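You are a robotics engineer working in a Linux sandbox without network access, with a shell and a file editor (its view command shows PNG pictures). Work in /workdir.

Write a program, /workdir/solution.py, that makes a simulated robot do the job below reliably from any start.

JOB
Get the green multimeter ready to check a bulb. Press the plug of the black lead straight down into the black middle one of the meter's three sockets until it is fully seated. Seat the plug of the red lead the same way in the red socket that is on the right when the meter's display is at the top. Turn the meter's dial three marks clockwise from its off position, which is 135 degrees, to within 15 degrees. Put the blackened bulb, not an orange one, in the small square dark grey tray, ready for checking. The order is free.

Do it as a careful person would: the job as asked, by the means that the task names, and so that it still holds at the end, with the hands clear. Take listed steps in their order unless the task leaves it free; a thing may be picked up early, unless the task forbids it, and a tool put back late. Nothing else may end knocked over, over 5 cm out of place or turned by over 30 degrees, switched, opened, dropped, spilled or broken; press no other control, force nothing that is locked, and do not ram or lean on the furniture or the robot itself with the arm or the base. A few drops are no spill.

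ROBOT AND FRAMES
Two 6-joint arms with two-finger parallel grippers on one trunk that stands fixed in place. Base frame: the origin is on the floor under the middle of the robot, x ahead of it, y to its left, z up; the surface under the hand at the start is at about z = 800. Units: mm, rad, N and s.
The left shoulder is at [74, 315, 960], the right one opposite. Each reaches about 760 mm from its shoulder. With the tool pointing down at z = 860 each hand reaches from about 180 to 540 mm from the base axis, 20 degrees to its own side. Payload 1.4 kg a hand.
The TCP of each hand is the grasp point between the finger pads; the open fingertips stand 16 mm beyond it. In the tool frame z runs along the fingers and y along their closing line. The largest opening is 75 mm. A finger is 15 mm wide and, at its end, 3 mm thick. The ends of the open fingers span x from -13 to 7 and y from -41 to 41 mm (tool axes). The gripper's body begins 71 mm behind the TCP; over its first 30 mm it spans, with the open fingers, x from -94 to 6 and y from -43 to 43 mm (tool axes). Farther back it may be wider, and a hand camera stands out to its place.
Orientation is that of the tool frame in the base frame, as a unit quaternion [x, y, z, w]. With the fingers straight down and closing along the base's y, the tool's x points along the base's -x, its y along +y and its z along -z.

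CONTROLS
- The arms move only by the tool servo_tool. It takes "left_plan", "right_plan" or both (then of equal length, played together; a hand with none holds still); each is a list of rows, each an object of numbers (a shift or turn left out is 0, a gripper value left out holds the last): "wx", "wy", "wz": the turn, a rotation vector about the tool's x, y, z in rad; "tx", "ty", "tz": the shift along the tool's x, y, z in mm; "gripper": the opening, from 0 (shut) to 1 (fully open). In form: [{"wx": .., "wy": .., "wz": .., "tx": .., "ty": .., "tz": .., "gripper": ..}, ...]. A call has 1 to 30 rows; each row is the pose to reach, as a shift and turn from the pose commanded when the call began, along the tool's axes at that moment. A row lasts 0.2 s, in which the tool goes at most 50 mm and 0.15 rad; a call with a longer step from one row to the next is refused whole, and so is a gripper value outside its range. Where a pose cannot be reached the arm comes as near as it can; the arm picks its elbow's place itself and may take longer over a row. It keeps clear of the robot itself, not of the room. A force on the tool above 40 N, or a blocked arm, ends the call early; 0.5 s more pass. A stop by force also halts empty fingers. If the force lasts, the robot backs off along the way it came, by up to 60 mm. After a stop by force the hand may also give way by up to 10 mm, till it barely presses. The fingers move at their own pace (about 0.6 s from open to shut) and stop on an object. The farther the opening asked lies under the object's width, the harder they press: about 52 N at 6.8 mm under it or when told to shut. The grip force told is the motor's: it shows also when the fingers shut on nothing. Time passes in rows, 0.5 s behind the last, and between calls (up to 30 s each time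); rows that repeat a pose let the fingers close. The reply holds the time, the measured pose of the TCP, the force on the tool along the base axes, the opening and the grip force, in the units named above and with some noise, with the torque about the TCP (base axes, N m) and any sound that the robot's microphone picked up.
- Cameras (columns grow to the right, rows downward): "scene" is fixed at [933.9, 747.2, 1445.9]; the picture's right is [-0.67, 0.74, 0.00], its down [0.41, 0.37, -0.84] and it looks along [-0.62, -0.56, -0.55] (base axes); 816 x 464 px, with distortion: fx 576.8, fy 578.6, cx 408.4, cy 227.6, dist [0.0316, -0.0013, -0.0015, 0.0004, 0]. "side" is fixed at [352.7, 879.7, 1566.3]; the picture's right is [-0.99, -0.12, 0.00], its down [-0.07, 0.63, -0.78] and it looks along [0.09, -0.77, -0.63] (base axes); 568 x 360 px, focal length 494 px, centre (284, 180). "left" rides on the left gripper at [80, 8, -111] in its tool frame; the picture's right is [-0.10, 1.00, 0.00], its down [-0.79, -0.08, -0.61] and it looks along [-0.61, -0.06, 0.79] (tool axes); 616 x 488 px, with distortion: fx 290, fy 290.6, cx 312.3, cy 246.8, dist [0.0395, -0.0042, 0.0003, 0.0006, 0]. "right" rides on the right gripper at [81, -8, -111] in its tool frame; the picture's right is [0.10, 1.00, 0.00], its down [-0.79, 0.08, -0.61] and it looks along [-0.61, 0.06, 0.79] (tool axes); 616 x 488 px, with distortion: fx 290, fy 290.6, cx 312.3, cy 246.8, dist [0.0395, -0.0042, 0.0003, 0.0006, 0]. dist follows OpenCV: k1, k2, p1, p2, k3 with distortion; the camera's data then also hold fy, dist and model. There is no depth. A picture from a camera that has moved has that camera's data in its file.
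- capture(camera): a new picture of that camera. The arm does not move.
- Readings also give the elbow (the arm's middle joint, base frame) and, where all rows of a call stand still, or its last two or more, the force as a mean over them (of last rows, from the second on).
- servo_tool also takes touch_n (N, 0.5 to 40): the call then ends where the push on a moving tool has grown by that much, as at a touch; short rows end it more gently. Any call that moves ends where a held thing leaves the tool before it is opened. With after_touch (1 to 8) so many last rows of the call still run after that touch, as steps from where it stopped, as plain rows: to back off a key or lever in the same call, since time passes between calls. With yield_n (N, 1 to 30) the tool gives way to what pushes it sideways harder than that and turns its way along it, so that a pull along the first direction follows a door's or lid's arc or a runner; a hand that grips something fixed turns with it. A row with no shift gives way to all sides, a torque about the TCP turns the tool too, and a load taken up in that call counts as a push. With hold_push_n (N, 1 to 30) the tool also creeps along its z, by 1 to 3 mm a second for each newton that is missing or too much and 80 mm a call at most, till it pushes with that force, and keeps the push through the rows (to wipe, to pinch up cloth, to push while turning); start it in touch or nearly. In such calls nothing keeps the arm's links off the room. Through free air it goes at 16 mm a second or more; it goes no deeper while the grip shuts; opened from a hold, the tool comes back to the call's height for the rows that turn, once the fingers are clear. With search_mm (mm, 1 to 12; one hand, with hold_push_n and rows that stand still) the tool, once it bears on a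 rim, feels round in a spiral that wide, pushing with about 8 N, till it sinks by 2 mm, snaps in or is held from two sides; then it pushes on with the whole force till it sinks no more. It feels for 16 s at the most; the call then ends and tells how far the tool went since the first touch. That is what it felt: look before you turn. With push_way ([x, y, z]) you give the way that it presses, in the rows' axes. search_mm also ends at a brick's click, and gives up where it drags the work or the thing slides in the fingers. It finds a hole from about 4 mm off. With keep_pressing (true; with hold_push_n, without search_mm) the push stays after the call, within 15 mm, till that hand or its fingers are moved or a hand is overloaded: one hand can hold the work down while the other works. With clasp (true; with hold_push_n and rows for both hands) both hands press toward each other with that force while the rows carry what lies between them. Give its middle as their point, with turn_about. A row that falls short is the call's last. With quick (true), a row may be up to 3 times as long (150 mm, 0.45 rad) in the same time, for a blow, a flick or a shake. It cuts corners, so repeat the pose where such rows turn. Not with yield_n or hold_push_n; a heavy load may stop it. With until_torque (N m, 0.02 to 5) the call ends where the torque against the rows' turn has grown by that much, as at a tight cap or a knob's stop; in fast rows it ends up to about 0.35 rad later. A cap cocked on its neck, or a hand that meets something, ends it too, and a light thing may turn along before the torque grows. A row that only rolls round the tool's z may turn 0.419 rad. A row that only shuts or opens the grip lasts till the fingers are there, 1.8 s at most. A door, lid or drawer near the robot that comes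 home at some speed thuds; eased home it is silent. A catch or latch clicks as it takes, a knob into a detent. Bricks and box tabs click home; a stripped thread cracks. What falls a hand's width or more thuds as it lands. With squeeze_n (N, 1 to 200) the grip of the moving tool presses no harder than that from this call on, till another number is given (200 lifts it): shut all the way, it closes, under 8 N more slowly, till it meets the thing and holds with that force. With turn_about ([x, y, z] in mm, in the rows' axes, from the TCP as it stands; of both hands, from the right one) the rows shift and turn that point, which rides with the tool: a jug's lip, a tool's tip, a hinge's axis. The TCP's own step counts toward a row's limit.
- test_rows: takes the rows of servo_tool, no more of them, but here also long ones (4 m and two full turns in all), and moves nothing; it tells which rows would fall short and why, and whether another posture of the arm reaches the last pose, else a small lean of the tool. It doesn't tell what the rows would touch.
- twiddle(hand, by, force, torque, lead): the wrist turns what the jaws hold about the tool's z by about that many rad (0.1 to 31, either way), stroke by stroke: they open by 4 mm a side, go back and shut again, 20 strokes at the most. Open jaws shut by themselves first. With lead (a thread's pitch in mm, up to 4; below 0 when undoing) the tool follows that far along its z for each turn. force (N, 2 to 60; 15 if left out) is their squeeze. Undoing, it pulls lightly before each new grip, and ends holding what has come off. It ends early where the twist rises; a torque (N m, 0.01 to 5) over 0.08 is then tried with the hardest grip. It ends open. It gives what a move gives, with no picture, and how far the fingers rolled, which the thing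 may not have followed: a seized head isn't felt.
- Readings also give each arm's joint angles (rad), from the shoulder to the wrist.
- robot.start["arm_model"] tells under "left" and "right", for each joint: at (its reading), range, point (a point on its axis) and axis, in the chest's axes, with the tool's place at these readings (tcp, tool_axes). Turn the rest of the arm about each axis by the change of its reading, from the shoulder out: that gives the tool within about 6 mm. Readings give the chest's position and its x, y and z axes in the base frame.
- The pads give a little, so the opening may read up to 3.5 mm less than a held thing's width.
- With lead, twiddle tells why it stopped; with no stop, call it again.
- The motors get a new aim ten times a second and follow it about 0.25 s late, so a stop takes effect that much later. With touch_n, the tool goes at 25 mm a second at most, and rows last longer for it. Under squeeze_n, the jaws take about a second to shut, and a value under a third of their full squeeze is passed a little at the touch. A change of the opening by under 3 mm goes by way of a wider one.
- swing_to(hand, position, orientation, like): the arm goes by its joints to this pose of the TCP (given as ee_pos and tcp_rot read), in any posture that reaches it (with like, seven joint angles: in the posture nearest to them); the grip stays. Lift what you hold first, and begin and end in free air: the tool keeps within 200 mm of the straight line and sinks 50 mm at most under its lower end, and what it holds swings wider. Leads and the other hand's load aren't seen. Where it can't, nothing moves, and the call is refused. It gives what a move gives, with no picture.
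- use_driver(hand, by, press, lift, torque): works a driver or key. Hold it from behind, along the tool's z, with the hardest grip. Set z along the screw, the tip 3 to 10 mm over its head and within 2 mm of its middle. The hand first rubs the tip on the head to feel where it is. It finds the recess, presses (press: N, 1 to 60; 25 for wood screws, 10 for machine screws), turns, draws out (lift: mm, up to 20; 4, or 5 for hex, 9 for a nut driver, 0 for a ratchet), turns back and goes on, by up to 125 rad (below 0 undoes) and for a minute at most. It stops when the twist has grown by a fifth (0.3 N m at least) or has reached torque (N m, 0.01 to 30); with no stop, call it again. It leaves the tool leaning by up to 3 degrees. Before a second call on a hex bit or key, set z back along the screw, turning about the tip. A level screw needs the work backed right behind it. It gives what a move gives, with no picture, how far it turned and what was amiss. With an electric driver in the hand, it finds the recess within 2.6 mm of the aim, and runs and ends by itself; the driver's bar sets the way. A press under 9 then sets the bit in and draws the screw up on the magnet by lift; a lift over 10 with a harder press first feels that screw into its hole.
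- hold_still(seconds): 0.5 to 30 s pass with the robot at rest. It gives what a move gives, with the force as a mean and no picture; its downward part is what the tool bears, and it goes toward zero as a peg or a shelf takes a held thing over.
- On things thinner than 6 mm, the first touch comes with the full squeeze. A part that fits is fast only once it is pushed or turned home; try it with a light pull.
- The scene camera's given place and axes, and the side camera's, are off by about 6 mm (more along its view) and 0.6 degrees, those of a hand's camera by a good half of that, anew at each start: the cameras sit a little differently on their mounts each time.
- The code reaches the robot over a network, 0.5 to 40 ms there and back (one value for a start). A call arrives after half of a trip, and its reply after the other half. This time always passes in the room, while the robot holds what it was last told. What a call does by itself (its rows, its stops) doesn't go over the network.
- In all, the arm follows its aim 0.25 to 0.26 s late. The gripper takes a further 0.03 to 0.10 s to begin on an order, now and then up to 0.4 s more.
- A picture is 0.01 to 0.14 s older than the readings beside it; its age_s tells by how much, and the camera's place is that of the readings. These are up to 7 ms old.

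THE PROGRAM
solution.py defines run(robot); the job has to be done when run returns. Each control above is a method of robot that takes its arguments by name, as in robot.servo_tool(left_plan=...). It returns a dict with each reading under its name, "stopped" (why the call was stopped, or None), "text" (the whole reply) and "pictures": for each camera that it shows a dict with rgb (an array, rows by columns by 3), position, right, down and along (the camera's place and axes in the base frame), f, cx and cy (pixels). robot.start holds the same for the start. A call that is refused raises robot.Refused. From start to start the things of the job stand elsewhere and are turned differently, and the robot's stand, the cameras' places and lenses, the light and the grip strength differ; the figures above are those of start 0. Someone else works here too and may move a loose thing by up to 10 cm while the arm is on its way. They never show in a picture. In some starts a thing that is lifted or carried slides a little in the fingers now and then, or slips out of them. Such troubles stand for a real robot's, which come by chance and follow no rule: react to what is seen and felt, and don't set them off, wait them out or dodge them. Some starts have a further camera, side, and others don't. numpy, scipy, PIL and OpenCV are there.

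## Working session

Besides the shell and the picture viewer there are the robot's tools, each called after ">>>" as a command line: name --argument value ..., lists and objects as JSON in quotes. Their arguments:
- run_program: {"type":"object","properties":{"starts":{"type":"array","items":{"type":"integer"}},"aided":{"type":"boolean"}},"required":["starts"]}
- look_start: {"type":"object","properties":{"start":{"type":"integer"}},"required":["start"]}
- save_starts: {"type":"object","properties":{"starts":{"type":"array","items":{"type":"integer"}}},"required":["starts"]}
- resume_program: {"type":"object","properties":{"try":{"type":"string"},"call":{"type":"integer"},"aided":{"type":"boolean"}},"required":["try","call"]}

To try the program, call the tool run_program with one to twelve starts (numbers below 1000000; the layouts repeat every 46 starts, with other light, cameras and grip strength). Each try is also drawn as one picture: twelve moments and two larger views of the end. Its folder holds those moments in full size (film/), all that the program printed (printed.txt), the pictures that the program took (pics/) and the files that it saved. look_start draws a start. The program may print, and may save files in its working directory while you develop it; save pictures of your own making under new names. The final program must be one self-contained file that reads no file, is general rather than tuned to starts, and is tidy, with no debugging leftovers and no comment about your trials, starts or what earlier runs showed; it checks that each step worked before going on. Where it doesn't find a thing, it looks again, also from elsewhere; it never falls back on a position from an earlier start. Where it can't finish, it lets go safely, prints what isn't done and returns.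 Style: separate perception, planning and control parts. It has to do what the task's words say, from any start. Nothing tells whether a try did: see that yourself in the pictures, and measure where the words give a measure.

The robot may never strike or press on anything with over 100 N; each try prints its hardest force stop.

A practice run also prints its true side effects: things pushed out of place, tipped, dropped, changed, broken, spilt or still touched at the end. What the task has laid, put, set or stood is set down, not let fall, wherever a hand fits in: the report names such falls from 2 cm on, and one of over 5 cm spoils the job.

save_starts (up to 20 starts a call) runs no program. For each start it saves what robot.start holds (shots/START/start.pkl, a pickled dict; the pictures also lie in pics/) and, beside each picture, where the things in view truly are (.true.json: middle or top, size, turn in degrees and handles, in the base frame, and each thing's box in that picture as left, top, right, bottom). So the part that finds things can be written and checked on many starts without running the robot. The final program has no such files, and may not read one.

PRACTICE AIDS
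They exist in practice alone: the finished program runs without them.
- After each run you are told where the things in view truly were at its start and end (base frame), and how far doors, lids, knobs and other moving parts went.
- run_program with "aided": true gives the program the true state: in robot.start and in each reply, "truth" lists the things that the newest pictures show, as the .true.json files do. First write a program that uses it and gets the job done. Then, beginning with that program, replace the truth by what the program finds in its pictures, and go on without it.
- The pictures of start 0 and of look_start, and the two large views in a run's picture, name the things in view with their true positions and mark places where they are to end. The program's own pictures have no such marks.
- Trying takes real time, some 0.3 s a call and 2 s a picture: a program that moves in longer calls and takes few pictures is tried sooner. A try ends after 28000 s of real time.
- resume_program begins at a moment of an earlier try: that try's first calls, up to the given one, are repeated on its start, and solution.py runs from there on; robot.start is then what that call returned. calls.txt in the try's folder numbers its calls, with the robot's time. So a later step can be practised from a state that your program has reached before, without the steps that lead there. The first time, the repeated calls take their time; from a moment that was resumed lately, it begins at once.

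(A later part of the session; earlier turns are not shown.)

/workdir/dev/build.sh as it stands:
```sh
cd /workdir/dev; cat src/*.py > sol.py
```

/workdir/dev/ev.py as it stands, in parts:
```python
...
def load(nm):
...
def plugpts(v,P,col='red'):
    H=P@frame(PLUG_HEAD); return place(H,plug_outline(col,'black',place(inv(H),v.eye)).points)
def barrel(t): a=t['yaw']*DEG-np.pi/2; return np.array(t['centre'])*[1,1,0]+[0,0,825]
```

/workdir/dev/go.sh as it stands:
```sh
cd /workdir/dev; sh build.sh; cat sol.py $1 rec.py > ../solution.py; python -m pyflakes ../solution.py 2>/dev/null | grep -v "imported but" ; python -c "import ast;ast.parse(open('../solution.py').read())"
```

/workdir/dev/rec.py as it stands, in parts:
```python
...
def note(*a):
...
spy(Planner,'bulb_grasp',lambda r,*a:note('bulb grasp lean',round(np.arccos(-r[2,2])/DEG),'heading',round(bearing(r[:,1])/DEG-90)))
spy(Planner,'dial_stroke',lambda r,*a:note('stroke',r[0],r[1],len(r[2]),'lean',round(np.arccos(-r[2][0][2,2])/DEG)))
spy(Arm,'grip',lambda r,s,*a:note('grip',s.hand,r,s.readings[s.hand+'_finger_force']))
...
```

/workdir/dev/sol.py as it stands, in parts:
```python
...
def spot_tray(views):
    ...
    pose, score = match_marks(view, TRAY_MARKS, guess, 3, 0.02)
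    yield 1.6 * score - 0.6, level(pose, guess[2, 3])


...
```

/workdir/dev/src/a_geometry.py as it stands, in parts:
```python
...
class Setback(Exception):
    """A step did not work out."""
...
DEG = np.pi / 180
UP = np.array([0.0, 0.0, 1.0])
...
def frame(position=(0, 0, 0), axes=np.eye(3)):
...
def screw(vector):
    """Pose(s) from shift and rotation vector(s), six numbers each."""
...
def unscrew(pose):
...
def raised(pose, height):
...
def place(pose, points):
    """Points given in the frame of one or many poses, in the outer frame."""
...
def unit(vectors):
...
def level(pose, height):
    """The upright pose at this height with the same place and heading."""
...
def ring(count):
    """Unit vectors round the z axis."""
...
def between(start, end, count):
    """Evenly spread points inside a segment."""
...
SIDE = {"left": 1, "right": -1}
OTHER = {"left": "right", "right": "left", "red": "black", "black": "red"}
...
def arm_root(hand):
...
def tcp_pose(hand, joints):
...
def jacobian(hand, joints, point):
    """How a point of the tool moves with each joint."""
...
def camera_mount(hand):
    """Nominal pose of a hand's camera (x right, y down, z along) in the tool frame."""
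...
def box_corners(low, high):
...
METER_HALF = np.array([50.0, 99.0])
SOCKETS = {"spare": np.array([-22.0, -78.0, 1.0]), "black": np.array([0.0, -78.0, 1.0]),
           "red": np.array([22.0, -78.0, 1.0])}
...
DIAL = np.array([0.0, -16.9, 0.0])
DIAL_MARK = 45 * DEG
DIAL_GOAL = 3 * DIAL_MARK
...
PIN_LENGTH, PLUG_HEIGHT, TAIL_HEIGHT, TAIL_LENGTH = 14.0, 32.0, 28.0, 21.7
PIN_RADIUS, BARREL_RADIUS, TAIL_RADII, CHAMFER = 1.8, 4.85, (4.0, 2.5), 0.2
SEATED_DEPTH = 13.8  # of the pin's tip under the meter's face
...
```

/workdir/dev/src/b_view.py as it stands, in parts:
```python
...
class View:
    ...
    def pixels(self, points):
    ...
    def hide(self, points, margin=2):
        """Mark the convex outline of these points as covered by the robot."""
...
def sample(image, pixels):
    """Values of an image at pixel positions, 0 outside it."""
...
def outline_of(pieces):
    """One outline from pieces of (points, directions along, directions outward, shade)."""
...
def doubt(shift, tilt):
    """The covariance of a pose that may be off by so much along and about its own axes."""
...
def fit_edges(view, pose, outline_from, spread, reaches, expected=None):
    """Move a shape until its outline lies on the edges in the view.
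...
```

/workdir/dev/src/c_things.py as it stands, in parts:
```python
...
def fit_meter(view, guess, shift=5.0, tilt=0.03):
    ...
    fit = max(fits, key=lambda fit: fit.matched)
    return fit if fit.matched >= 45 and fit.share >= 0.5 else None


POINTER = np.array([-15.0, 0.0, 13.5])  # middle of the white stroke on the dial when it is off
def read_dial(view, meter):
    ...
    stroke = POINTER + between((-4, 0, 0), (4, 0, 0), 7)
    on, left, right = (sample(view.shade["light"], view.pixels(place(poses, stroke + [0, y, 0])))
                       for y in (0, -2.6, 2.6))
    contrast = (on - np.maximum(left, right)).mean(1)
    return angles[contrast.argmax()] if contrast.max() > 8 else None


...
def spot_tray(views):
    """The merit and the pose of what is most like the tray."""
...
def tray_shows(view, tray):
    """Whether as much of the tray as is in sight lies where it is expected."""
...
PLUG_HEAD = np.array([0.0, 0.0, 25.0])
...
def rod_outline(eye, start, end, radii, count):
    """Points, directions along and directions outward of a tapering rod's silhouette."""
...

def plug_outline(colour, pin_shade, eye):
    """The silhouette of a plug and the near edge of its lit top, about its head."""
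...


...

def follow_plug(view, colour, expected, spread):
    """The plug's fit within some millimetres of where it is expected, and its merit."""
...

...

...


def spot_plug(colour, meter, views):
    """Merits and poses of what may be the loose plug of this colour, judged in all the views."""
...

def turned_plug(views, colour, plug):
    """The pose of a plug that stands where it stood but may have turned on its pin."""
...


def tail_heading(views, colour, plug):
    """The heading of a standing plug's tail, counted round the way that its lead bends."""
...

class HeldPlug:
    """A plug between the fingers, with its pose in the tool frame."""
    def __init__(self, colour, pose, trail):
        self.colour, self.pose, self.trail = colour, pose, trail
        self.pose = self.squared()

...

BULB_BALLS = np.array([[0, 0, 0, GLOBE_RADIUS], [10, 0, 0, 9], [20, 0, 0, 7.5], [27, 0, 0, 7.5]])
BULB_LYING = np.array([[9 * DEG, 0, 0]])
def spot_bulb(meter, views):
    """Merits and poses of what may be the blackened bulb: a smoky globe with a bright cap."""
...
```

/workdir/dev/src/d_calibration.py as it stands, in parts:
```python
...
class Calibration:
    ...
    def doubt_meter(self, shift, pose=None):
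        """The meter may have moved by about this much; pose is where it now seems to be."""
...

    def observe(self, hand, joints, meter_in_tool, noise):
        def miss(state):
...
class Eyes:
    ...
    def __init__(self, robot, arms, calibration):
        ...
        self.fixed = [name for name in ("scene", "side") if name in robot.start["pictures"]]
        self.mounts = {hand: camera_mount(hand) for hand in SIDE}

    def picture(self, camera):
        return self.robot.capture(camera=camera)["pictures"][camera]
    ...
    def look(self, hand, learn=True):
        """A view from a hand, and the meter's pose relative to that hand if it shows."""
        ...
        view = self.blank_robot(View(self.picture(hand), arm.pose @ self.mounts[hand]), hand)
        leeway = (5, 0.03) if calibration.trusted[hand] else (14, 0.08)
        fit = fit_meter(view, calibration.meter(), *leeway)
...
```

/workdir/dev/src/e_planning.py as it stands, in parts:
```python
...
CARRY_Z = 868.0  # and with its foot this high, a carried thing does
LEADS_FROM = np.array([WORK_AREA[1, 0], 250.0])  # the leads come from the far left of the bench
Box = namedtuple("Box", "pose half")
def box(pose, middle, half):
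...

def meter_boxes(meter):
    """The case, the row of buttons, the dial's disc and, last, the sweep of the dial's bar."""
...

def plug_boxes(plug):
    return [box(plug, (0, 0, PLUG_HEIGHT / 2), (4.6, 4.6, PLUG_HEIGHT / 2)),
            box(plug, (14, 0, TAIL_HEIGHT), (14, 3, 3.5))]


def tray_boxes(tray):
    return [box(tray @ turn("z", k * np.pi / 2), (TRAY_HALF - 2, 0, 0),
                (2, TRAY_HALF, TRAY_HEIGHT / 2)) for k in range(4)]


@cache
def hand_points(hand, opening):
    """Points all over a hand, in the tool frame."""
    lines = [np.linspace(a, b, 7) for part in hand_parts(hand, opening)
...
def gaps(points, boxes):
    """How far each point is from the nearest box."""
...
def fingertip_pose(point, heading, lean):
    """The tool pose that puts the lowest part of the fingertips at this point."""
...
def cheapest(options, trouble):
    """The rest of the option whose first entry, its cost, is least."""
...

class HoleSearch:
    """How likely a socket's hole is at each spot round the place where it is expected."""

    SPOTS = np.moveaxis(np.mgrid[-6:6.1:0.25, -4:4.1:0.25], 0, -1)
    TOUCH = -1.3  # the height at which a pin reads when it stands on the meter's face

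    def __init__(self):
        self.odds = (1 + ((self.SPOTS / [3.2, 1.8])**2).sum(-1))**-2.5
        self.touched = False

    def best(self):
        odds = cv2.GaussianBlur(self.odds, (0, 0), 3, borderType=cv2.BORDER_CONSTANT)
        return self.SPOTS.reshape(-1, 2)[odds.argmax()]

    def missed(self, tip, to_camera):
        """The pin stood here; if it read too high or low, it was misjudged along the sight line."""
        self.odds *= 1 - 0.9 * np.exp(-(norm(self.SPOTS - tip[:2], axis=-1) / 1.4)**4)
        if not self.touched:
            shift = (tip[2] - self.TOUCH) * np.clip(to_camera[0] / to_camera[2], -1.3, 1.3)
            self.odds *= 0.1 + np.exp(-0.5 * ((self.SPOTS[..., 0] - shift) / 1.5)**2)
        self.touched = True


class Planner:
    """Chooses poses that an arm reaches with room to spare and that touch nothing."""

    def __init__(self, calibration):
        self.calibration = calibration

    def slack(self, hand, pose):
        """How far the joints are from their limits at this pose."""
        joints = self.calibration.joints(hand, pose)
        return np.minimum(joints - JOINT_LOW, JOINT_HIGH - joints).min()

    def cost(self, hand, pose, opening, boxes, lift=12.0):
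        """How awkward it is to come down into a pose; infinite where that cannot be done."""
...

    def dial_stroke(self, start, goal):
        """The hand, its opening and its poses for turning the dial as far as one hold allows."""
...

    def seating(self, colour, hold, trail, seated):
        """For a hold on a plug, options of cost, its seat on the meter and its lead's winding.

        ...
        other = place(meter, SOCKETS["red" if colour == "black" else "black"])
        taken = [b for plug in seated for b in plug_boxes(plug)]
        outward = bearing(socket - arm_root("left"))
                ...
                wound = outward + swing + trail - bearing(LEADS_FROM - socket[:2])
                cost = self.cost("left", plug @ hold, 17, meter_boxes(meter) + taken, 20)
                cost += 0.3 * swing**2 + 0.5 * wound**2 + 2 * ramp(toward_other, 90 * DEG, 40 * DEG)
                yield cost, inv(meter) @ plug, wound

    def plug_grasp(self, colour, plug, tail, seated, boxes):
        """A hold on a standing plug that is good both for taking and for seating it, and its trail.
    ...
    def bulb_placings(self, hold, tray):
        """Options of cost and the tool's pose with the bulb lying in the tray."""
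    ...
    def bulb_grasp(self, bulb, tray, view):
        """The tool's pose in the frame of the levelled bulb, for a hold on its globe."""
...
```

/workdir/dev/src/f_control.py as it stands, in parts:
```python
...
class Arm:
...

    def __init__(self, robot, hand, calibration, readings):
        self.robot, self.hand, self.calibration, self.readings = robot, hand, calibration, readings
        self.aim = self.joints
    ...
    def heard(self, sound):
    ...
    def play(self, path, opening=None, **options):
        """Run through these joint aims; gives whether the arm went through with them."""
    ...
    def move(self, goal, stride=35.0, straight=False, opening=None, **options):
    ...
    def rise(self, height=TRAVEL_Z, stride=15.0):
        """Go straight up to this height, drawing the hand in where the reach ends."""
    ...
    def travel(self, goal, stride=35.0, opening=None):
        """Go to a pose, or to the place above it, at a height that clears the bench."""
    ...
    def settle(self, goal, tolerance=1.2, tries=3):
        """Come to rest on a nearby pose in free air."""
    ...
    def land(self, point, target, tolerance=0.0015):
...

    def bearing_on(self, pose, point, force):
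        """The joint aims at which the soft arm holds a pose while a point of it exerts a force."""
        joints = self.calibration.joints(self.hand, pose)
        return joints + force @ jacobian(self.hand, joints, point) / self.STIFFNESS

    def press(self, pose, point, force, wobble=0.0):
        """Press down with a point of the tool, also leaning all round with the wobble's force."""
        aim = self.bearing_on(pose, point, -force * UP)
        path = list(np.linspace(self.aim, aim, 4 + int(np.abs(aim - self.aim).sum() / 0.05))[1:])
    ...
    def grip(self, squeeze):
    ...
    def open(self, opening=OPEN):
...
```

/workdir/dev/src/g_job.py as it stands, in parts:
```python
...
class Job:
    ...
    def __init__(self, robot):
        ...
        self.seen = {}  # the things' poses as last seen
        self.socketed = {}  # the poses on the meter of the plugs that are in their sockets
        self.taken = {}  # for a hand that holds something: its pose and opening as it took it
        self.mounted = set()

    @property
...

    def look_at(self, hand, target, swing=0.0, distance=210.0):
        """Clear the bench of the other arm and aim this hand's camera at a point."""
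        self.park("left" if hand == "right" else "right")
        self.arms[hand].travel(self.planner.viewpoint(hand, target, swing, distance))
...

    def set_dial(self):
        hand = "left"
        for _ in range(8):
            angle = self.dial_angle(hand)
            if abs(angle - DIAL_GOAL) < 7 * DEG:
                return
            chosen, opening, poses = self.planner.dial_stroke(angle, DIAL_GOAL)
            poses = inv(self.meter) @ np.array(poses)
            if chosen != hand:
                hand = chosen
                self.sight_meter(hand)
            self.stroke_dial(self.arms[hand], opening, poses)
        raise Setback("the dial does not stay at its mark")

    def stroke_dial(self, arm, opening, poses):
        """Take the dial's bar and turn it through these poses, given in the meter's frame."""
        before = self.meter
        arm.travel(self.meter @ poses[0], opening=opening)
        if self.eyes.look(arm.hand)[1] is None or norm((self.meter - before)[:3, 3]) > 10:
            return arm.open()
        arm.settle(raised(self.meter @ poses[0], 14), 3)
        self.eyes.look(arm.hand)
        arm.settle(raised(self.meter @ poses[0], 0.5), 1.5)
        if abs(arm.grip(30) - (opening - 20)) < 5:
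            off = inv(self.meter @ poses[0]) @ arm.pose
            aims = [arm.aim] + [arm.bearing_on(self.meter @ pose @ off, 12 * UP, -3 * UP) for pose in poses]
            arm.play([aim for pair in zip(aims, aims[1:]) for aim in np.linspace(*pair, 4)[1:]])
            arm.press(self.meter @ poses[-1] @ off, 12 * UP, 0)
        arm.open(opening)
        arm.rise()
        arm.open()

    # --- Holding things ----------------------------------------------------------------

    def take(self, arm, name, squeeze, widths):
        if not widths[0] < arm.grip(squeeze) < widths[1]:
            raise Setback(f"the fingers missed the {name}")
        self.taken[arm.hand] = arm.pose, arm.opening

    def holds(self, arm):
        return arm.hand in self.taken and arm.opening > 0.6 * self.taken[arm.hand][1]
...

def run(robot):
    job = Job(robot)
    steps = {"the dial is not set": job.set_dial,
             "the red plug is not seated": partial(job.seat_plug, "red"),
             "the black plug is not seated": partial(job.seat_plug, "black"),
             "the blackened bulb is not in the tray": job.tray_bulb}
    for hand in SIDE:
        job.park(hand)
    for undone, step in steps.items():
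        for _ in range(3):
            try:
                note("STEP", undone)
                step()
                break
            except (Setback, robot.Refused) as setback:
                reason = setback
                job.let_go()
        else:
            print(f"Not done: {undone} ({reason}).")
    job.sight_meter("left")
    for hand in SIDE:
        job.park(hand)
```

```bash
cd /workdir/dev; cp -r src src_013; python - <<'E'
import re
def sub(f,a,b,n=1):
    s=open('src/'+f).read(); assert s.count(a)>=1,(f,a); open('src/'+f,'w').write(s.replace(a,b) if n==0 else s.replace(a,b,n))
def cut(f,a,b,new):
    s=open('src/'+f).read(); i=s.index(a); j=s.index(b,i) if b else len(s); open('src/'+f,'w').write(s[:i]+new+s[j:])
open('ed.py','w').write('''def sub(f,a,b,n=1):
    s=open('src/'+f).read(); assert s.count(a)>=1,(f,a); open('src/'+f,'w').write(s.replace(a,b) if n==0 else s.replace(a,b,n))
def cut(f,a,b,new):
    s=open('src/'+f).read(); i=s.index(a); j=s.index(b,i) if b else len(s); open('src/'+f,'w').write(s[:i]+new+s[j:])
A,B,C,D,E,F,G='a_geometry.py b_view.py c_things.py d_calibration.py e_planning.py f_control.py g_job.py'.split()
''')
from ed import *
sub(C,'fit.matched >= 45 and fit.share >= 0.5','fit.matched >= 28 and fit.share >= 0.5')
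sub(C,'''sample(view.shade["light"], view.pixels(place(poses, stroke + [0, y, 0])))''','''sample(view.shade["blue"], view.pixels(place(poses, stroke + [0, y, 0])))''')
sub(C,'contrast.max() > 8','contrast.max() > 4.5')
cut(C,'def plug_outline','def follow_plug','''def plug_outline(colour, eye):
    """The silhouette of a plug and the near edge of its lit top, about its head."""
    pin = -PLUG_HEAD, PIN_LENGTH * UP - PLUG_HEAD, (PIN_RADIUS,) * 2
    barrel = pin[1], PLUG_HEIGHT * UP - PLUG_HEAD, (BARREL_RADIUS,) * 2
    root = TAIL_HEIGHT * UP - PLUG_HEAD
    tail = root, root + [TAIL_LENGTH, 0, 0], TAIL_RADII
    toward = unit(eye * [1, 1, 0])
    near = ring(24)[(ring(24) @ toward > 0.5) & (unit(eye)[2] > 0.25)]
    top = barrel[1] + (BARREL_RADIUS - CHAMFER) * near, np.cross(UP, near), near - UP
    parts = [(rod_outline(eye, *barrel, 12), tail, colour), (top, tail, "light"),
             (rod_outline(eye, *tail, 8), barrel, colour)]
    if toward[0] < 0.9:  # else the lead hangs before the pin
        parts.append((rod_outline(eye, *pin, 6), barrel, "black"))
    pieces = []
    for (points, along, outward), (start, end, radii), shade in parts:
        offsets = between(start, end, 6)[None] - points[:, None]
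        apart = norm(np.cross(offsets, unit(points - eye)[:, None]), axis=2)
        free = (apart - np.linspace(*radii, 6)).min(1) > 0.8
        pieces.append((points[free], along[free], outward[free], shade))
    return outline_of(pieces)


def fit_plug(view, colour, guess, spread, expected=None):
    """The plug's exact pose near a guess; the spread is that of its head."""
    head = frame(PLUG_HEAD)
    fit = fit_edges(view, guess @ head, partial(plug_outline, colour), spread,
                    (4, 3, 2, 2), None if expected is None else expected @ head)
    return fit._replace(pose=fit.pose @ inv(head))


''')
cut(C,'def turned_plug','def tail_heading','')
cut(C,'class HeldPlug','BULB_BALLS =','''class Held:
    """A thing between the fingers: where it was taken, its pose in the tool frame, its width."""

    def __init__(self, name, home, arm):
        self.name, self.home, self.pose, self.width = name, home, inv(arm.pose) @ home, arm.opening

    @property
    def point(self):
        return self.pose[:3, 3]


class HeldPlug(Held):
    def __init__(self, colour, home, arm, trail):
        super().__init__(colour + " plug", home, arm)
        self.colour, self.trail = colour, trail
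        self.pose = self.gripped = self.squared()

    def squared(self):
        """Its pose with barrel and tail in the plane of the pads."""
        along, across = unit(self.pose[:3, 2] * [1, 0, 1]), [0, np.sign(self.pose[1, 1]), 0]
        return frame(place(self.pose, PLUG_HEAD) * [1, 0, 1],
                     np.c_[np.cross(across, along), across, along]) @ frame(-PLUG_HEAD)

    def has_slid(self, view, tool):
        """Whether a view shows it clearly elsewhere in the fingers; if so, that pose is taken up."""
        fit, merit = follow_plug(view, self.colour, tool @ self.pose,
                                 doubt((1.2, 0.15, 1.8), (0.008, 0.05, 0.15)))
        ends = [[0, 0, PIN_LENGTH], [0, 0, PLUG_HEIGHT]]
        before, after = (view.pixels(place(pose, ends)) for pose in (tool @ self.pose, fit.pose))
        slid = merit > 0.6 and norm(after - before, axis=1).max() > 3
        if slid:
            self.pose = inv(tool) @ fit.pose
            self.pose = self.squared()
        return slid


''')
sub(C,'self.pose = self.gripped = self.squared()','self.pose = self.squared()')
s=open('src/'+C).read()+'''

def bulb_in(view, tray):
    """Whether a smoky globe shows against the bluish floor of the tray."""
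    grid = np.moveaxis(np.mgrid[-44:45, -44:45, 0:1][..., 0], 0, -1)
    r, _, b = cv2.split(sample(view.balanced, view.pixels(place(tray, grid))))
    warmth = (r - b) / (r + b + 1)
    smoky = (warmth > np.median(warmth) + 0.04) & (r < 95)
    return cv2.blur(smoky.astype(np.float32), (15, 15), borderType=cv2.BORDER_CONSTANT).max() > 0.7
'''
open('src/'+C,'w').write(s)
sub(D,'''        self.mounts = {hand: camera_mount(hand) for hand in SIDE}
''','''        self.mounts = {hand: camera_mount(hand) for hand in SIDE}
        self.seated = {}  # the poses on the meter of the plugs that are in their sockets
''')
sub(D,'''        leeway =''','''        for plug in self.seated.values():
            view.hide(place(calibration.meter() @ plug, box_corners((-5, -5, 14), (5, 5, 32))))
        leeway =''')
cut(E,'class HoleSearch','class Planner','''class HoleSearch:
    """Weighs where a socket's hole is, from where a pin was set down round its expected place."""

    SPOTS = np.moveaxis(np.mgrid[-10:10.1:0.25, -5:5.1:0.25], 0, -1)
    TOUCH = -1.0  # the height at which a pin reads when it stands on the meter's face

    def __init__(self, to_camera):
        self.slope = to_camera[2] / to_camera[0]
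        self.aims, self.tips = [], []

    @property
    def face(self):
        return np.percentile([tip[2] for tip in self.tips], 70) if self.tips else self.TOUCH

    def sunk(self, tip):
        return self.face - tip[2] > 2.4

    def aim(self):
        """Where to set the pin down next, allowing for how it strayed the last times."""
        odds = (1 + ((self.SPOTS / [3.5, 1.8])**2).sum(-1))**-2.5
        if self.tips:  # a pin that reads too high or low was misjudged along the sight line
            surprise = self.SPOTS[..., 0] * self.slope - (self.face - self.TOUCH)
            odds *= 0.03 + np.exp(-0.5 * (surprise / 1.0)**2)
        for tip in self.tips:
            near = np.exp(-(norm(self.SPOTS - tip[:2], axis=-1) / 1.4)**4)
            odds *= 1 + near * (3 if self.sunk(tip) else -0.9)
        best = self.SPOTS.reshape(-1, 2)[cv2.GaussianBlur(odds, (0, 0), 3).argmax()]
        strays = [tip[:2] - aim for aim, tip in zip(self.aims, self.tips)][-4:]
        self.aims.append(best - sum(strays) / (len(strays) + 0.7))
        return np.r_[self.aims[-1], self.face]


''')
cut(E,'    def dial_stroke','    def seating','''    def dial_stroke(self, meters, angles, seated):
        """The hand, its opening and its poses that take the dial's bar through these places of
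        the meter and these angles, as far as one hold allows."""
        options = []
        for hand, quarter, lean in product(SIDE, range(4), range(0, 51, 5)):
            opening = 60 if quarter % 2 else 28  # across the bar's ends, or its sides
            poses = [meter @ fingertip_pose(DIAL + 7 * UP, quarter * np.pi / 2 - angle, lean * DEG)
                     for meter, angle in zip(meters, angles)]
            costs = list(takewhile(np.isfinite, (
                self.cost(hand, pose, opening, meter_boxes(meter, seated)[1:])
                for meter, pose in zip(meters, poses))))
            count = len(costs) if len(costs) == len(poses) else (len(costs) - 1) // 3 * 3 + 1
            if count > 1:
                options.append((max(costs[:count]) + lean / 30 + 1.5 * (quarter % 2) - 0.4 * count,
                                hand, opening, np.array(poses[:count])))
        return cheapest(options, "the dial is out of reach")

    def meter_shift(self):
        """How far the meter must come toward the robot for the hand to press the plugs home."""
        sockets = place(self.calibration.meter(), [SOCKETS["black"], SOCKETS["red"]]) - arm_root("left")
        shifts = np.arange(0, 151, 5)
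        reaches = np.array([norm(sockets[:, :2] - [shift, 0], axis=1).max() for shift in shifts])
        return 0 if reaches[0] < PRESSING_REACH else shifts[np.argmin(reaches > PRESSING_REACH - 20)]

''')
cut(E,'def meter_boxes','def tray_boxes','''def plug_boxes(plug):
    return [box(plug, (0, 0, PLUG_HEIGHT / 2), (4.6, 4.6, PLUG_HEIGHT / 2)),
            box(plug, (14, 0, TAIL_HEIGHT), (14, 3, 3.5))]


def meter_boxes(meter, seated=()):
    """First the sweep of the dial's bar, then its disc, the case, the buttons, the seated plugs."""
    return [box(meter, DIAL, (19, 19, 14)), box(meter, DIAL, (19, 19, 4.5)),
            box(meter, (0, 0, -19), (*METER_HALF, 20)), box(meter, (0, 26.5, 0), (34, 7, 6)),
            *(part for plug in seated for part in plug_boxes(meter @ plug))]


''')
sub(E,'''LEADS_FROM =''','''PRESSING_REACH = 645.0  # farther from its shoulder the soft arm cannot press a plug home
LEADS_FROM =''')
sub(E,'taken = [b for plug in seated for b in plug_boxes(plug)]','taken = [part for plug in seated for part in plug_boxes(meter @ plug)]')
sub(E,'meter_boxes(meter) + taken, 20)','meter_boxes(meter, seated), 20)')
cut(F,'    def bearing_on','    def press','''    def bearing_on(self, pose, point, force):
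        """The joint aims at which the soft arm holds a pose while a point of it exerts a force."""
        joints = self.calibration.joints(self.hand, pose)
        give = force @ jacobian(self.hand, joints, point) / self.STIFFNESS
        lag = unscrew(inv(tcp_pose(self.hand, joints)) @ tcp_pose(self.hand, joints + give))
        return joints + give / max(1, *norm(lag.reshape(2, 3), axis=1) / self.MOST_LAG)

''')
sub(F,'''
    def __init__(self, robot, hand''','''    MOST_LAG = np.array([118.0, 0.36])  # an arm that trails its aim by more counts as blocked

    def __init__(self, robot, hand''')

sub(G,'''        self.socketed = {}  # the poses on the meter of the plugs that are in their sockets
        self.taken = {}  # for a hand that holds something: its pose and opening as it took it
        self.mounted = set()
''','''        self.seated = self.eyes.seated.values()
        self.held = {}  # what each hand holds
        self.drawn = np.zeros(3)  # how far the robot has moved the meter
        self.mounted = set()
''')
sub(G,'self.park("left" if hand == "right" else "right")','self.park(OTHER[hand])')
cut(G,'    def set_dial','def run(robot)','''    def set_dial(self):
        hand = "left"
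        for _ in range(8):
            angle = self.dial_angle(hand)
            if abs(angle - DIAL_GOAL) < 7 * DEG:
                return
            angles = np.linspace(angle, DIAL_GOAL, max(2, round(abs(DIAL_GOAL - angle) / DIAL_MARK * 3) + 1))
            hand = self.stroke_dial([self.meter] * len(angles), angles, -3 * UP, hand)
        raise Setback("the dial does not stay at its mark")

    def slide_meter(self, way):
        """Slide the meter by its dial until it lies this way from where it was found."""
        hand, angle = "left", self.dial_angle("left")
        for _ in range(5):
            before, rest = self.meter, way - self.drawn
            if norm(rest) < 15:
                return
            meters = [frame(step) @ before for step in np.linspace(0, rest, 2 + int(norm(rest) / 10))]
            hand = self.stroke_dial(meters, [angle] * len(meters), 2 * UP + unit(rest), hand)
            angle = self.dial_angle(hand)
            self.drawn += (self.meter - before)[:3, 3]
        raise Setback("the meter does not slide")

    def draw_meter_near(self):
        self.sight_meter("left")
        if self.planner.meter_shift():
            self.slide_meter(self.drawn - [self.planner.meter_shift(), 0, 0])

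    def return_meter(self):
        if norm(self.drawn) > 25:
            self.slide_meter(np.zeros(3))

    def stroke_dial(self, meters, angles, force, looking):
        """Take the dial's bar through these places of the meter and angles; gives the hand used."""
        hand, opening, poses = self.planner.dial_stroke(meters, angles, self.seated)
        arm, poses, slide = self.arms[hand], inv(self.meter) @ poses, inv(self.meter) @ meters[len(poses) - 1]
        if hand != looking:
            self.sight_meter(hand)
        before = self.meter
        arm.travel(self.meter @ poses[0], opening=opening)
        for height, tolerance in ((14, 3), (0.5, 1.5)):
            if self.eyes.look(hand)[1] is None or norm((self.meter - before)[:3, 3]) > 10:
                break
            arm.settle(raised(self.meter @ poses[0], height), tolerance)
        else:
            if abs(arm.grip(30) - (opening - 20)) < 5:
                poses = self.meter @ poses @ inv(self.meter @ poses[0]) @ arm.pose
                aims = [arm.aim] + [arm.bearing_on(pose, 12 * UP, force) for pose in poses]
                arm.play([aim for pair in zip(aims, aims[1:]) for aim in np.linspace(*pair, 4)[1:]])
                arm.press(frame(arm.pose[:3, 3], poses[-1, :3, :3]), 12 * UP, 0)
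                self.calibration.move_meter(slide[:3, 3])
            arm.open(opening)
        arm.rise()
        arm.open()
        return hand

    # --- Holding things ----------------------------------------------------------------

    def holds(self, arm):
        return arm.hand in self.held and arm.opening > 0.6 * self.held[arm.hand].width

    def check_hold(self, arm):
        if not self.holds(arm):
            raise Setback(f"the {self.held[arm.hand].name} slipped out of the fingers")

    def carry(self, arm, goal, straight=False):
        went = arm.move(goal, 10 if straight else 15, straight)
        self.seen[self.held[arm.hand].name] = arm.pose @ self.held[arm.hand].pose
        self.check_hold(arm)
        if not went and norm((arm.pose - goal)[:3, 3]) > 25:
            raise Setback(f"the {arm.hand} hand was held up")

    def release(self, arm):
        self.held.pop(arm.hand, None)
        if arm.opening < 30:
            arm.open(max(19, arm.opening + 9))
        arm.rise()
        arm.open()

    def let_go(self):
        """Put back what a hand still holds where it took it, and clear both hands."""
        for arm in self.arms.values():
            if self.holds(arm):
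                held = self.held[arm.hand]
                goal, self.seen[held.name] = held.home @ inv(held.pose), held.home
                with suppress(Setback):
                    arm.travel(goal, 15)
                    arm.settle(raised(goal, 6), 3)
                    arm.press(raised(goal, -2), held.point, 1)
            self.release(arm)

    # --- The plugs -------------------------------------------------------------------

    def take_plug(self, colour):
        """Grip a standing plug by its barrel."""
        arm, name = self.arms["left"], colour + " plug"
        plug, views = self.locate("left", name, lambda views: spot_plug(colour, self.meter, views),
                                  (-0.6, 0.6))
        if plug[2, 2] < 0.7:
            raise Setback(f"the {name} has fallen over")
        boxes = meter_boxes(self.meter, self.seated)
        for merit, other in () if self.seated else spot_plug(OTHER[colour], self.meter, views):
            if merit > 0.85:
                boxes += plug_boxes(other)
                break
        hold, trail = self.planner.plug_grasp(colour, plug, tail_heading(views, colour, plug),
                                              self.seated, boxes)
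        arm.travel(plug @ hold, opening=36)
        spread = doubt(3, (0.03, 0.03, 0.08))
        for least, height in ((0.5, 25), (0.4, 0), (0.25, None)):
            fit, merit = follow_plug(self.eyes.look("left")[0], colour, plug, spread + doubt(1.5, 0.02))
            if merit < least:
                raise Setback(f"the {name} is no longer where it was")
            plug, spread = fit.pose, fit.spread
            if height is not None or norm((plug @ hold - arm.pose)[:3, 3]) > 2.5:
                arm.settle(raised(plug @ hold, height or 0), 3 if height else 1.5)
        if not 7.8 < arm.grip(200) < 10:
            raise Setback(f"the fingers missed the {name}")
        self.held["left"] = HeldPlug(colour, plug, arm, trail)
        return self.held["left"]

    def over_seat(self, held, seat, height):
        """The tool's pose with the pin's tip this high over the mouth of its socket."""
        return raised(self.meter @ seat, SEATED_DEPTH + height) @ inv(held.pose)

    def pin_place(self, held, seat):
        """Where the pin's tip is, from the mouth of its socket; the loaded arm reads too low."""
        arm = self.arms["left"]
        meter = self.eyes.look("left", learn=False)[1]
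        meter = inv(raised(arm.pose, 1)) @ self.meter if meter is None else meter
        return place(inv(meter @ seat), held.point) - SEATED_DEPTH * UP

    def as_expected(self, held):
        """Look whether the meter and the plug in the fingers are where they were."""
        arm, before = self.arms["left"], self.meter
        self.check_hold(arm)
        view, seen = self.eyes.look("left")
        slid = held.has_slid(view, arm.pose)
        if seen is None:
            self.sight_meter("left")
        note("expected", seen is not None, not slid) if slid or seen is None else 0
        return seen is not None and not slid and norm((self.meter - before)[:3, 3]) < 10

    def bring_plug(self, held):
        """Carry the plug over its socket; gives its seat on the meter."""
        arm = self.arms["left"]
        for _ in range(5):
            self.carry(arm, raised(arm.pose, max(0, CARRY_Z - place(arm.pose, held.point)[2])), True)
            seat = cheapest(self.planner.seating(held.colour, inv(held.pose), held.trail, self.seated),
                            f"the {held.colour} socket is out of reach")
            self.carry(arm, self.over_seat(held, seat, 30))
            if self.as_expected(held):
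                arm.settle(self.over_seat(held, seat, 12), 3)
                if self.as_expected(held):
                    return seat
        raise Setback(f"the {held.name} could not be brought over its socket")

    def insert(self, held, seat):
        """Set the pin down where the hole most likely is until it sinks in, and push it home."""
        arm = self.arms["left"]
        search = HoleSearch(place(inv(held.pose), self.eyes.mounts["left"][:3, 3]) - PLUG_HEAD)
        for _ in range(18):
            arm.settle(self.over_seat(held, seat, search.face + 6), 1.5)
            if not self.as_expected(held):
                break
            arm.land(held.point, place(self.meter @ seat, search.aim() + SEATED_DEPTH * UP))
            note("landed", search.aims[-1], place(inv(self.meter @ seat) @ arm.pose, held.point) - SEATED_DEPTH * UP)
            arm.press(raised(arm.pose, -3), held.point, 5, wobble=3)
            tip = self.pin_place(held, seat)
            note("pressed", tip)
            self.check_hold(arm)
            if search.sunk(tip) and self.push_home(held, seat @ frame(tip * [0.8, 0.8, 0]), search.face):
                return True
            search.tips.append(tip)
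            arm.press(arm.pose, held.point, 0)
            arm.move(raised(arm.pose, search.face + 6 - tip[2]), 3, True)
        return False

    def push_home(self, held, seat, face):
        """Press ever harder until the plug snaps in; gives whether it is seated."""
        arm, goal = self.arms["left"], self.over_seat(held, seat, -SEATED_DEPTH - 1)
        snapped = False
        for force in (12, 15, 18, 22, 26, 30):
            arm.press(goal, held.point, force, wobble=2 * (force > 12))
            snapped_before, snapped = snapped, snapped or arm.heard("snap")
            depth = face - self.pin_place(held, seat)[2]
            note("pushed", force, snapped, depth, norm((tcp_pose("left", arm.aim) - tcp_pose("left", arm.joints))[:3, 3]))
            if snapped_before or not snapped and depth < 4.5:
                break
        arm.press(arm.pose, held.point, 1)
        return self.holds(arm) and depth > (8 if snapped else 11.5)

    def seat_plug(self, colour):
        self.draw_meter_near()
        held = self.take_plug(colour)
        for _ in range(3):
            seat = self.bring_plug(held)
            if self.insert(held, seat):
                self.eyes.seated[colour] = seat
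                return self.release(self.arms["left"])
        raise Setback(f"the {colour} plug did not go into its socket")

    # --- The bulb --------------------------------------------------------------------

    def take_bulb(self, tray):
        arm, name = self.arms["right"], "blackened bulb"

        def spot(views):
            return spot_bulb(self.meter, views)

        bulb, views = self.locate("right", name, spot)
        hold = self.planner.bulb_grasp(bulb, tray, views[0])
        bulb = level(bulb, bulb[2, 3])
        arm.travel(bulb @ hold, opening=39)
        for height in (45, 22):
            arm.settle(raised(bulb @ hold, height), 3)
            near = [(-merit, pose) for merit, pose in spot([self.eyes.look("right")[0]])
                    if merit > 0.3 and norm((pose - bulb)[:3, 3]) < 15]
            bulb[:2, 3] = cheapest(near, f"the {name} is no longer where it was")[:2, 3]
        arm.settle(bulb @ hold, 2)
        if not 21 < arm.grip(15) < 27:
            raise Setback(f"the fingers missed the {name}")
        self.held["right"] = Held(name, bulb, arm)
        return self.held["right"]

    def lay_bulb(self, held, tray):
        """Carry the bulb low over the bench and set it down in the tray."""
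        arm = self.arms["right"]
        for _ in range(3):
            goal = cheapest(self.planner.bulb_placings(inv(held.pose), tray), "the tray is out of reach")
            way = between(arm.pose[:3, 3], goal[:3, 3], 10)
            over = raised(goal, 40 if gaps(way, meter_boxes(self.meter)).min() > 45 else 70)
            self.carry(arm, raised(arm.pose, max(0, (over - arm.pose)[2, 3])), True)
            self.carry(arm, over)
            if tray_shows(self.eyes.look("right")[0], tray):
                arm.settle(raised(goal, 6), 3)
                self.check_hold(arm)
                arm.press(raised(goal, -2), held.point, 2)
                return self.release(arm)
            tray, _ = self.locate("right", "tray", spot_tray)
        raise Setback("the tray is not where it was")

    def tray_bulb(self):
        if not self.calibration.trusted["right"]:
            self.sight_meter("right")
        for _ in range(3):
            tray, views = self.locate("right", "tray", spot_tray)
            if bulb_in(views[0], tray):
                return
            self.lay_bulb(self.take_bulb(tray), tray)
        raise Setback("the bulb does not show in the tray")


''')
cut(G,'def run(robot)',None,'''def run(robot):
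    job = Job(robot)
    bulb = "the blackened bulb is not in the tray", job.tray_bulb
    dial = "the dial is not set", job.set_dial
    plugs = [(f"the {colour} plug is not seated", partial(job.seat_plug, colour))
             for colour in ("red", "black")]
    meter = "the meter is not back in its place", job.return_meter
    hands = "the hands are not clear", job.clear_hands
    undone = {}
    for lack, step in (hands, bulb, dial, *plugs, meter, dial, bulb, hands):
        for _ in range(4):
            try:
                note("STEP", lack)
                step()
                undone.pop(lack, None)
                break
            except (Setback, robot.Refused) as setback:
                undone[lack] = setback
                with suppress(robot.Refused):
                    job.let_go()
    for lack, setback in undone.items():
        print(f"Not done: {lack} ({setback}).")
''')
sub(G,'''    def look_at(''','''    def clear_hands(self):
        for hand in SIDE:
            self.park(hand)

    def look_at(''')
sub(E,'yield cost, inv(meter) @ plug, wound','yield cost, inv(meter) @ plug')
sub(E,"options of cost, its seat on the meter and its lead's winding.","options of cost and its seat on the meter.")
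sub(D,'''    def observe(''','''    def move_meter(self, shift):
        """The robot has slid the meter by about this much, along the meter's own axes."""
        if norm(shift) > 1:
            self.doubt_meter(15, self.meter() @ frame(shift))

    def observe(''')
E
sed -i "s/np.arccos(-r\[2\]\[0\]\[2,2\])/np.arccos(-r[2][0][2,2])/" rec.py; sh go.sh none.py; python - <<'E'
from ev import *
r=[]
for s in (53,54,55,57,58,59,60,66,78):
    V,T=load('013_start%d'%s); R=[v for v in V if v.cam=='right']
    o=[]
    for v in R:
        m,tr=next(spot_tray([v]))
        if m>0.8:
            grid = np.moveaxis(np.mgrid[-44:45, -44:45, 0:1][..., 0], 0, -1)
            r_, _, b = cv2.split(sample(v.balanced, v.pixels(place(tr, grid)))); w=(r_-b)/(r_+b+1)
            sm=(w>np.median(w)+0.04)&(r_<95)
            o.append((v.i,round(float(cv2.blur(sm.astype(np.float32),(15,15),borderType=cv2.BORDER_CONSTANT).max()),2),round(float(cv2.medianBlur(np.uint8(np.clip((w-np.median(w))*500,0,255)),15)[10:-10,10:-10].max()/500),2)))
    print(s,o)
# dial contrast
c=[]
for s in (52,53,54,55,57,58,59,60,66,78):
    V,T=load('013_start%d'%s); txt=open(f'../runs/013_start{s}/out.txt').read().split('\n')
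    idx={int(l.split()[0]):l.split()[2] for l in txt if l.split()[1:2]==['dial']}
    for v in V:
        if v.i in idx:
            angles = np.arange(-15, 196) * DEG; meter=v.d['meter']
            poses = meter @ screw(np.c_[np.tile(DIAL, (len(angles), 1)), np.outer(-angles, UP)]); stroke = POINTER + between((-4, 0, 0), (4, 0, 0), 7)
            on, l, r = (sample(v.shade["blue"], v.pixels(place(poses, stroke + [0, y, 0]))) for y in (0, -2.6, 2.6)); k=(on-np.maximum(l,r)).mean(1)
            c.append((idx[v.i],int(k.argmax()-15),round(float(k.max()),1),round(float(k[abs(np.arange(211)-k.argmax())>10].max()),1)))
print(sorted(c,key=lambda c:c[2])[:6],max(x[3] for x in c))
E
```

```text
53 [(624, 0.0, 0.02), (647, 0.96, 0.16)]
54 [(173, 0.0, 0.02), (188, 0.82, 0.14), (196, 0.94, 0.16)]
55 [(133, 0.0, 0.02), (159, 0.98, 0.16)]
57 [(375, 0.0, 0.02), (398, 0.97, 0.16)]
58 [(196, 0.0, 0.02), (219, 0.96, 0.16)]
59 [(30, 0.34, 0.04), (238, 0.0, 0.02), (254, 0.58, 0.05), (262, 0.96, 0.16)]
60 [(378, 0.0, 0.02), (401, 0.97, 0.16)]
66 [(98, 0.0, 0.02), (121, 0.96, 0.16)]
78 [(172, 0.0, 0.02), (201, 0.98, 0.17)]
[('-3', -3, 6.9, 1.3), ('-1', -1, 7.1, 0.6), ('43', 43, 7.7, 0.1), ('135', 135, 7.8, 0.3), ('88', 88, 8.1, 1.7), ('91', 91, 8.1, 0.0)] 1.7
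```

```bash
cd /workdir/dev; python - <<'E'
from ed import *
sub(C,'np.median(warmth) + 0.04','np.median(warmth) + 0.07')
sub(C,'contrast.max() > 4.5','contrast.max() > 3.5')
sub(C,'1.6 * score - 0.6,','1.6 * score - 0.56,')
E
sed -i "s/plug_outline(col,'black',/plug_outline(col,/" ev.py; sh go.sh none.py
```

```text
(no output)
```

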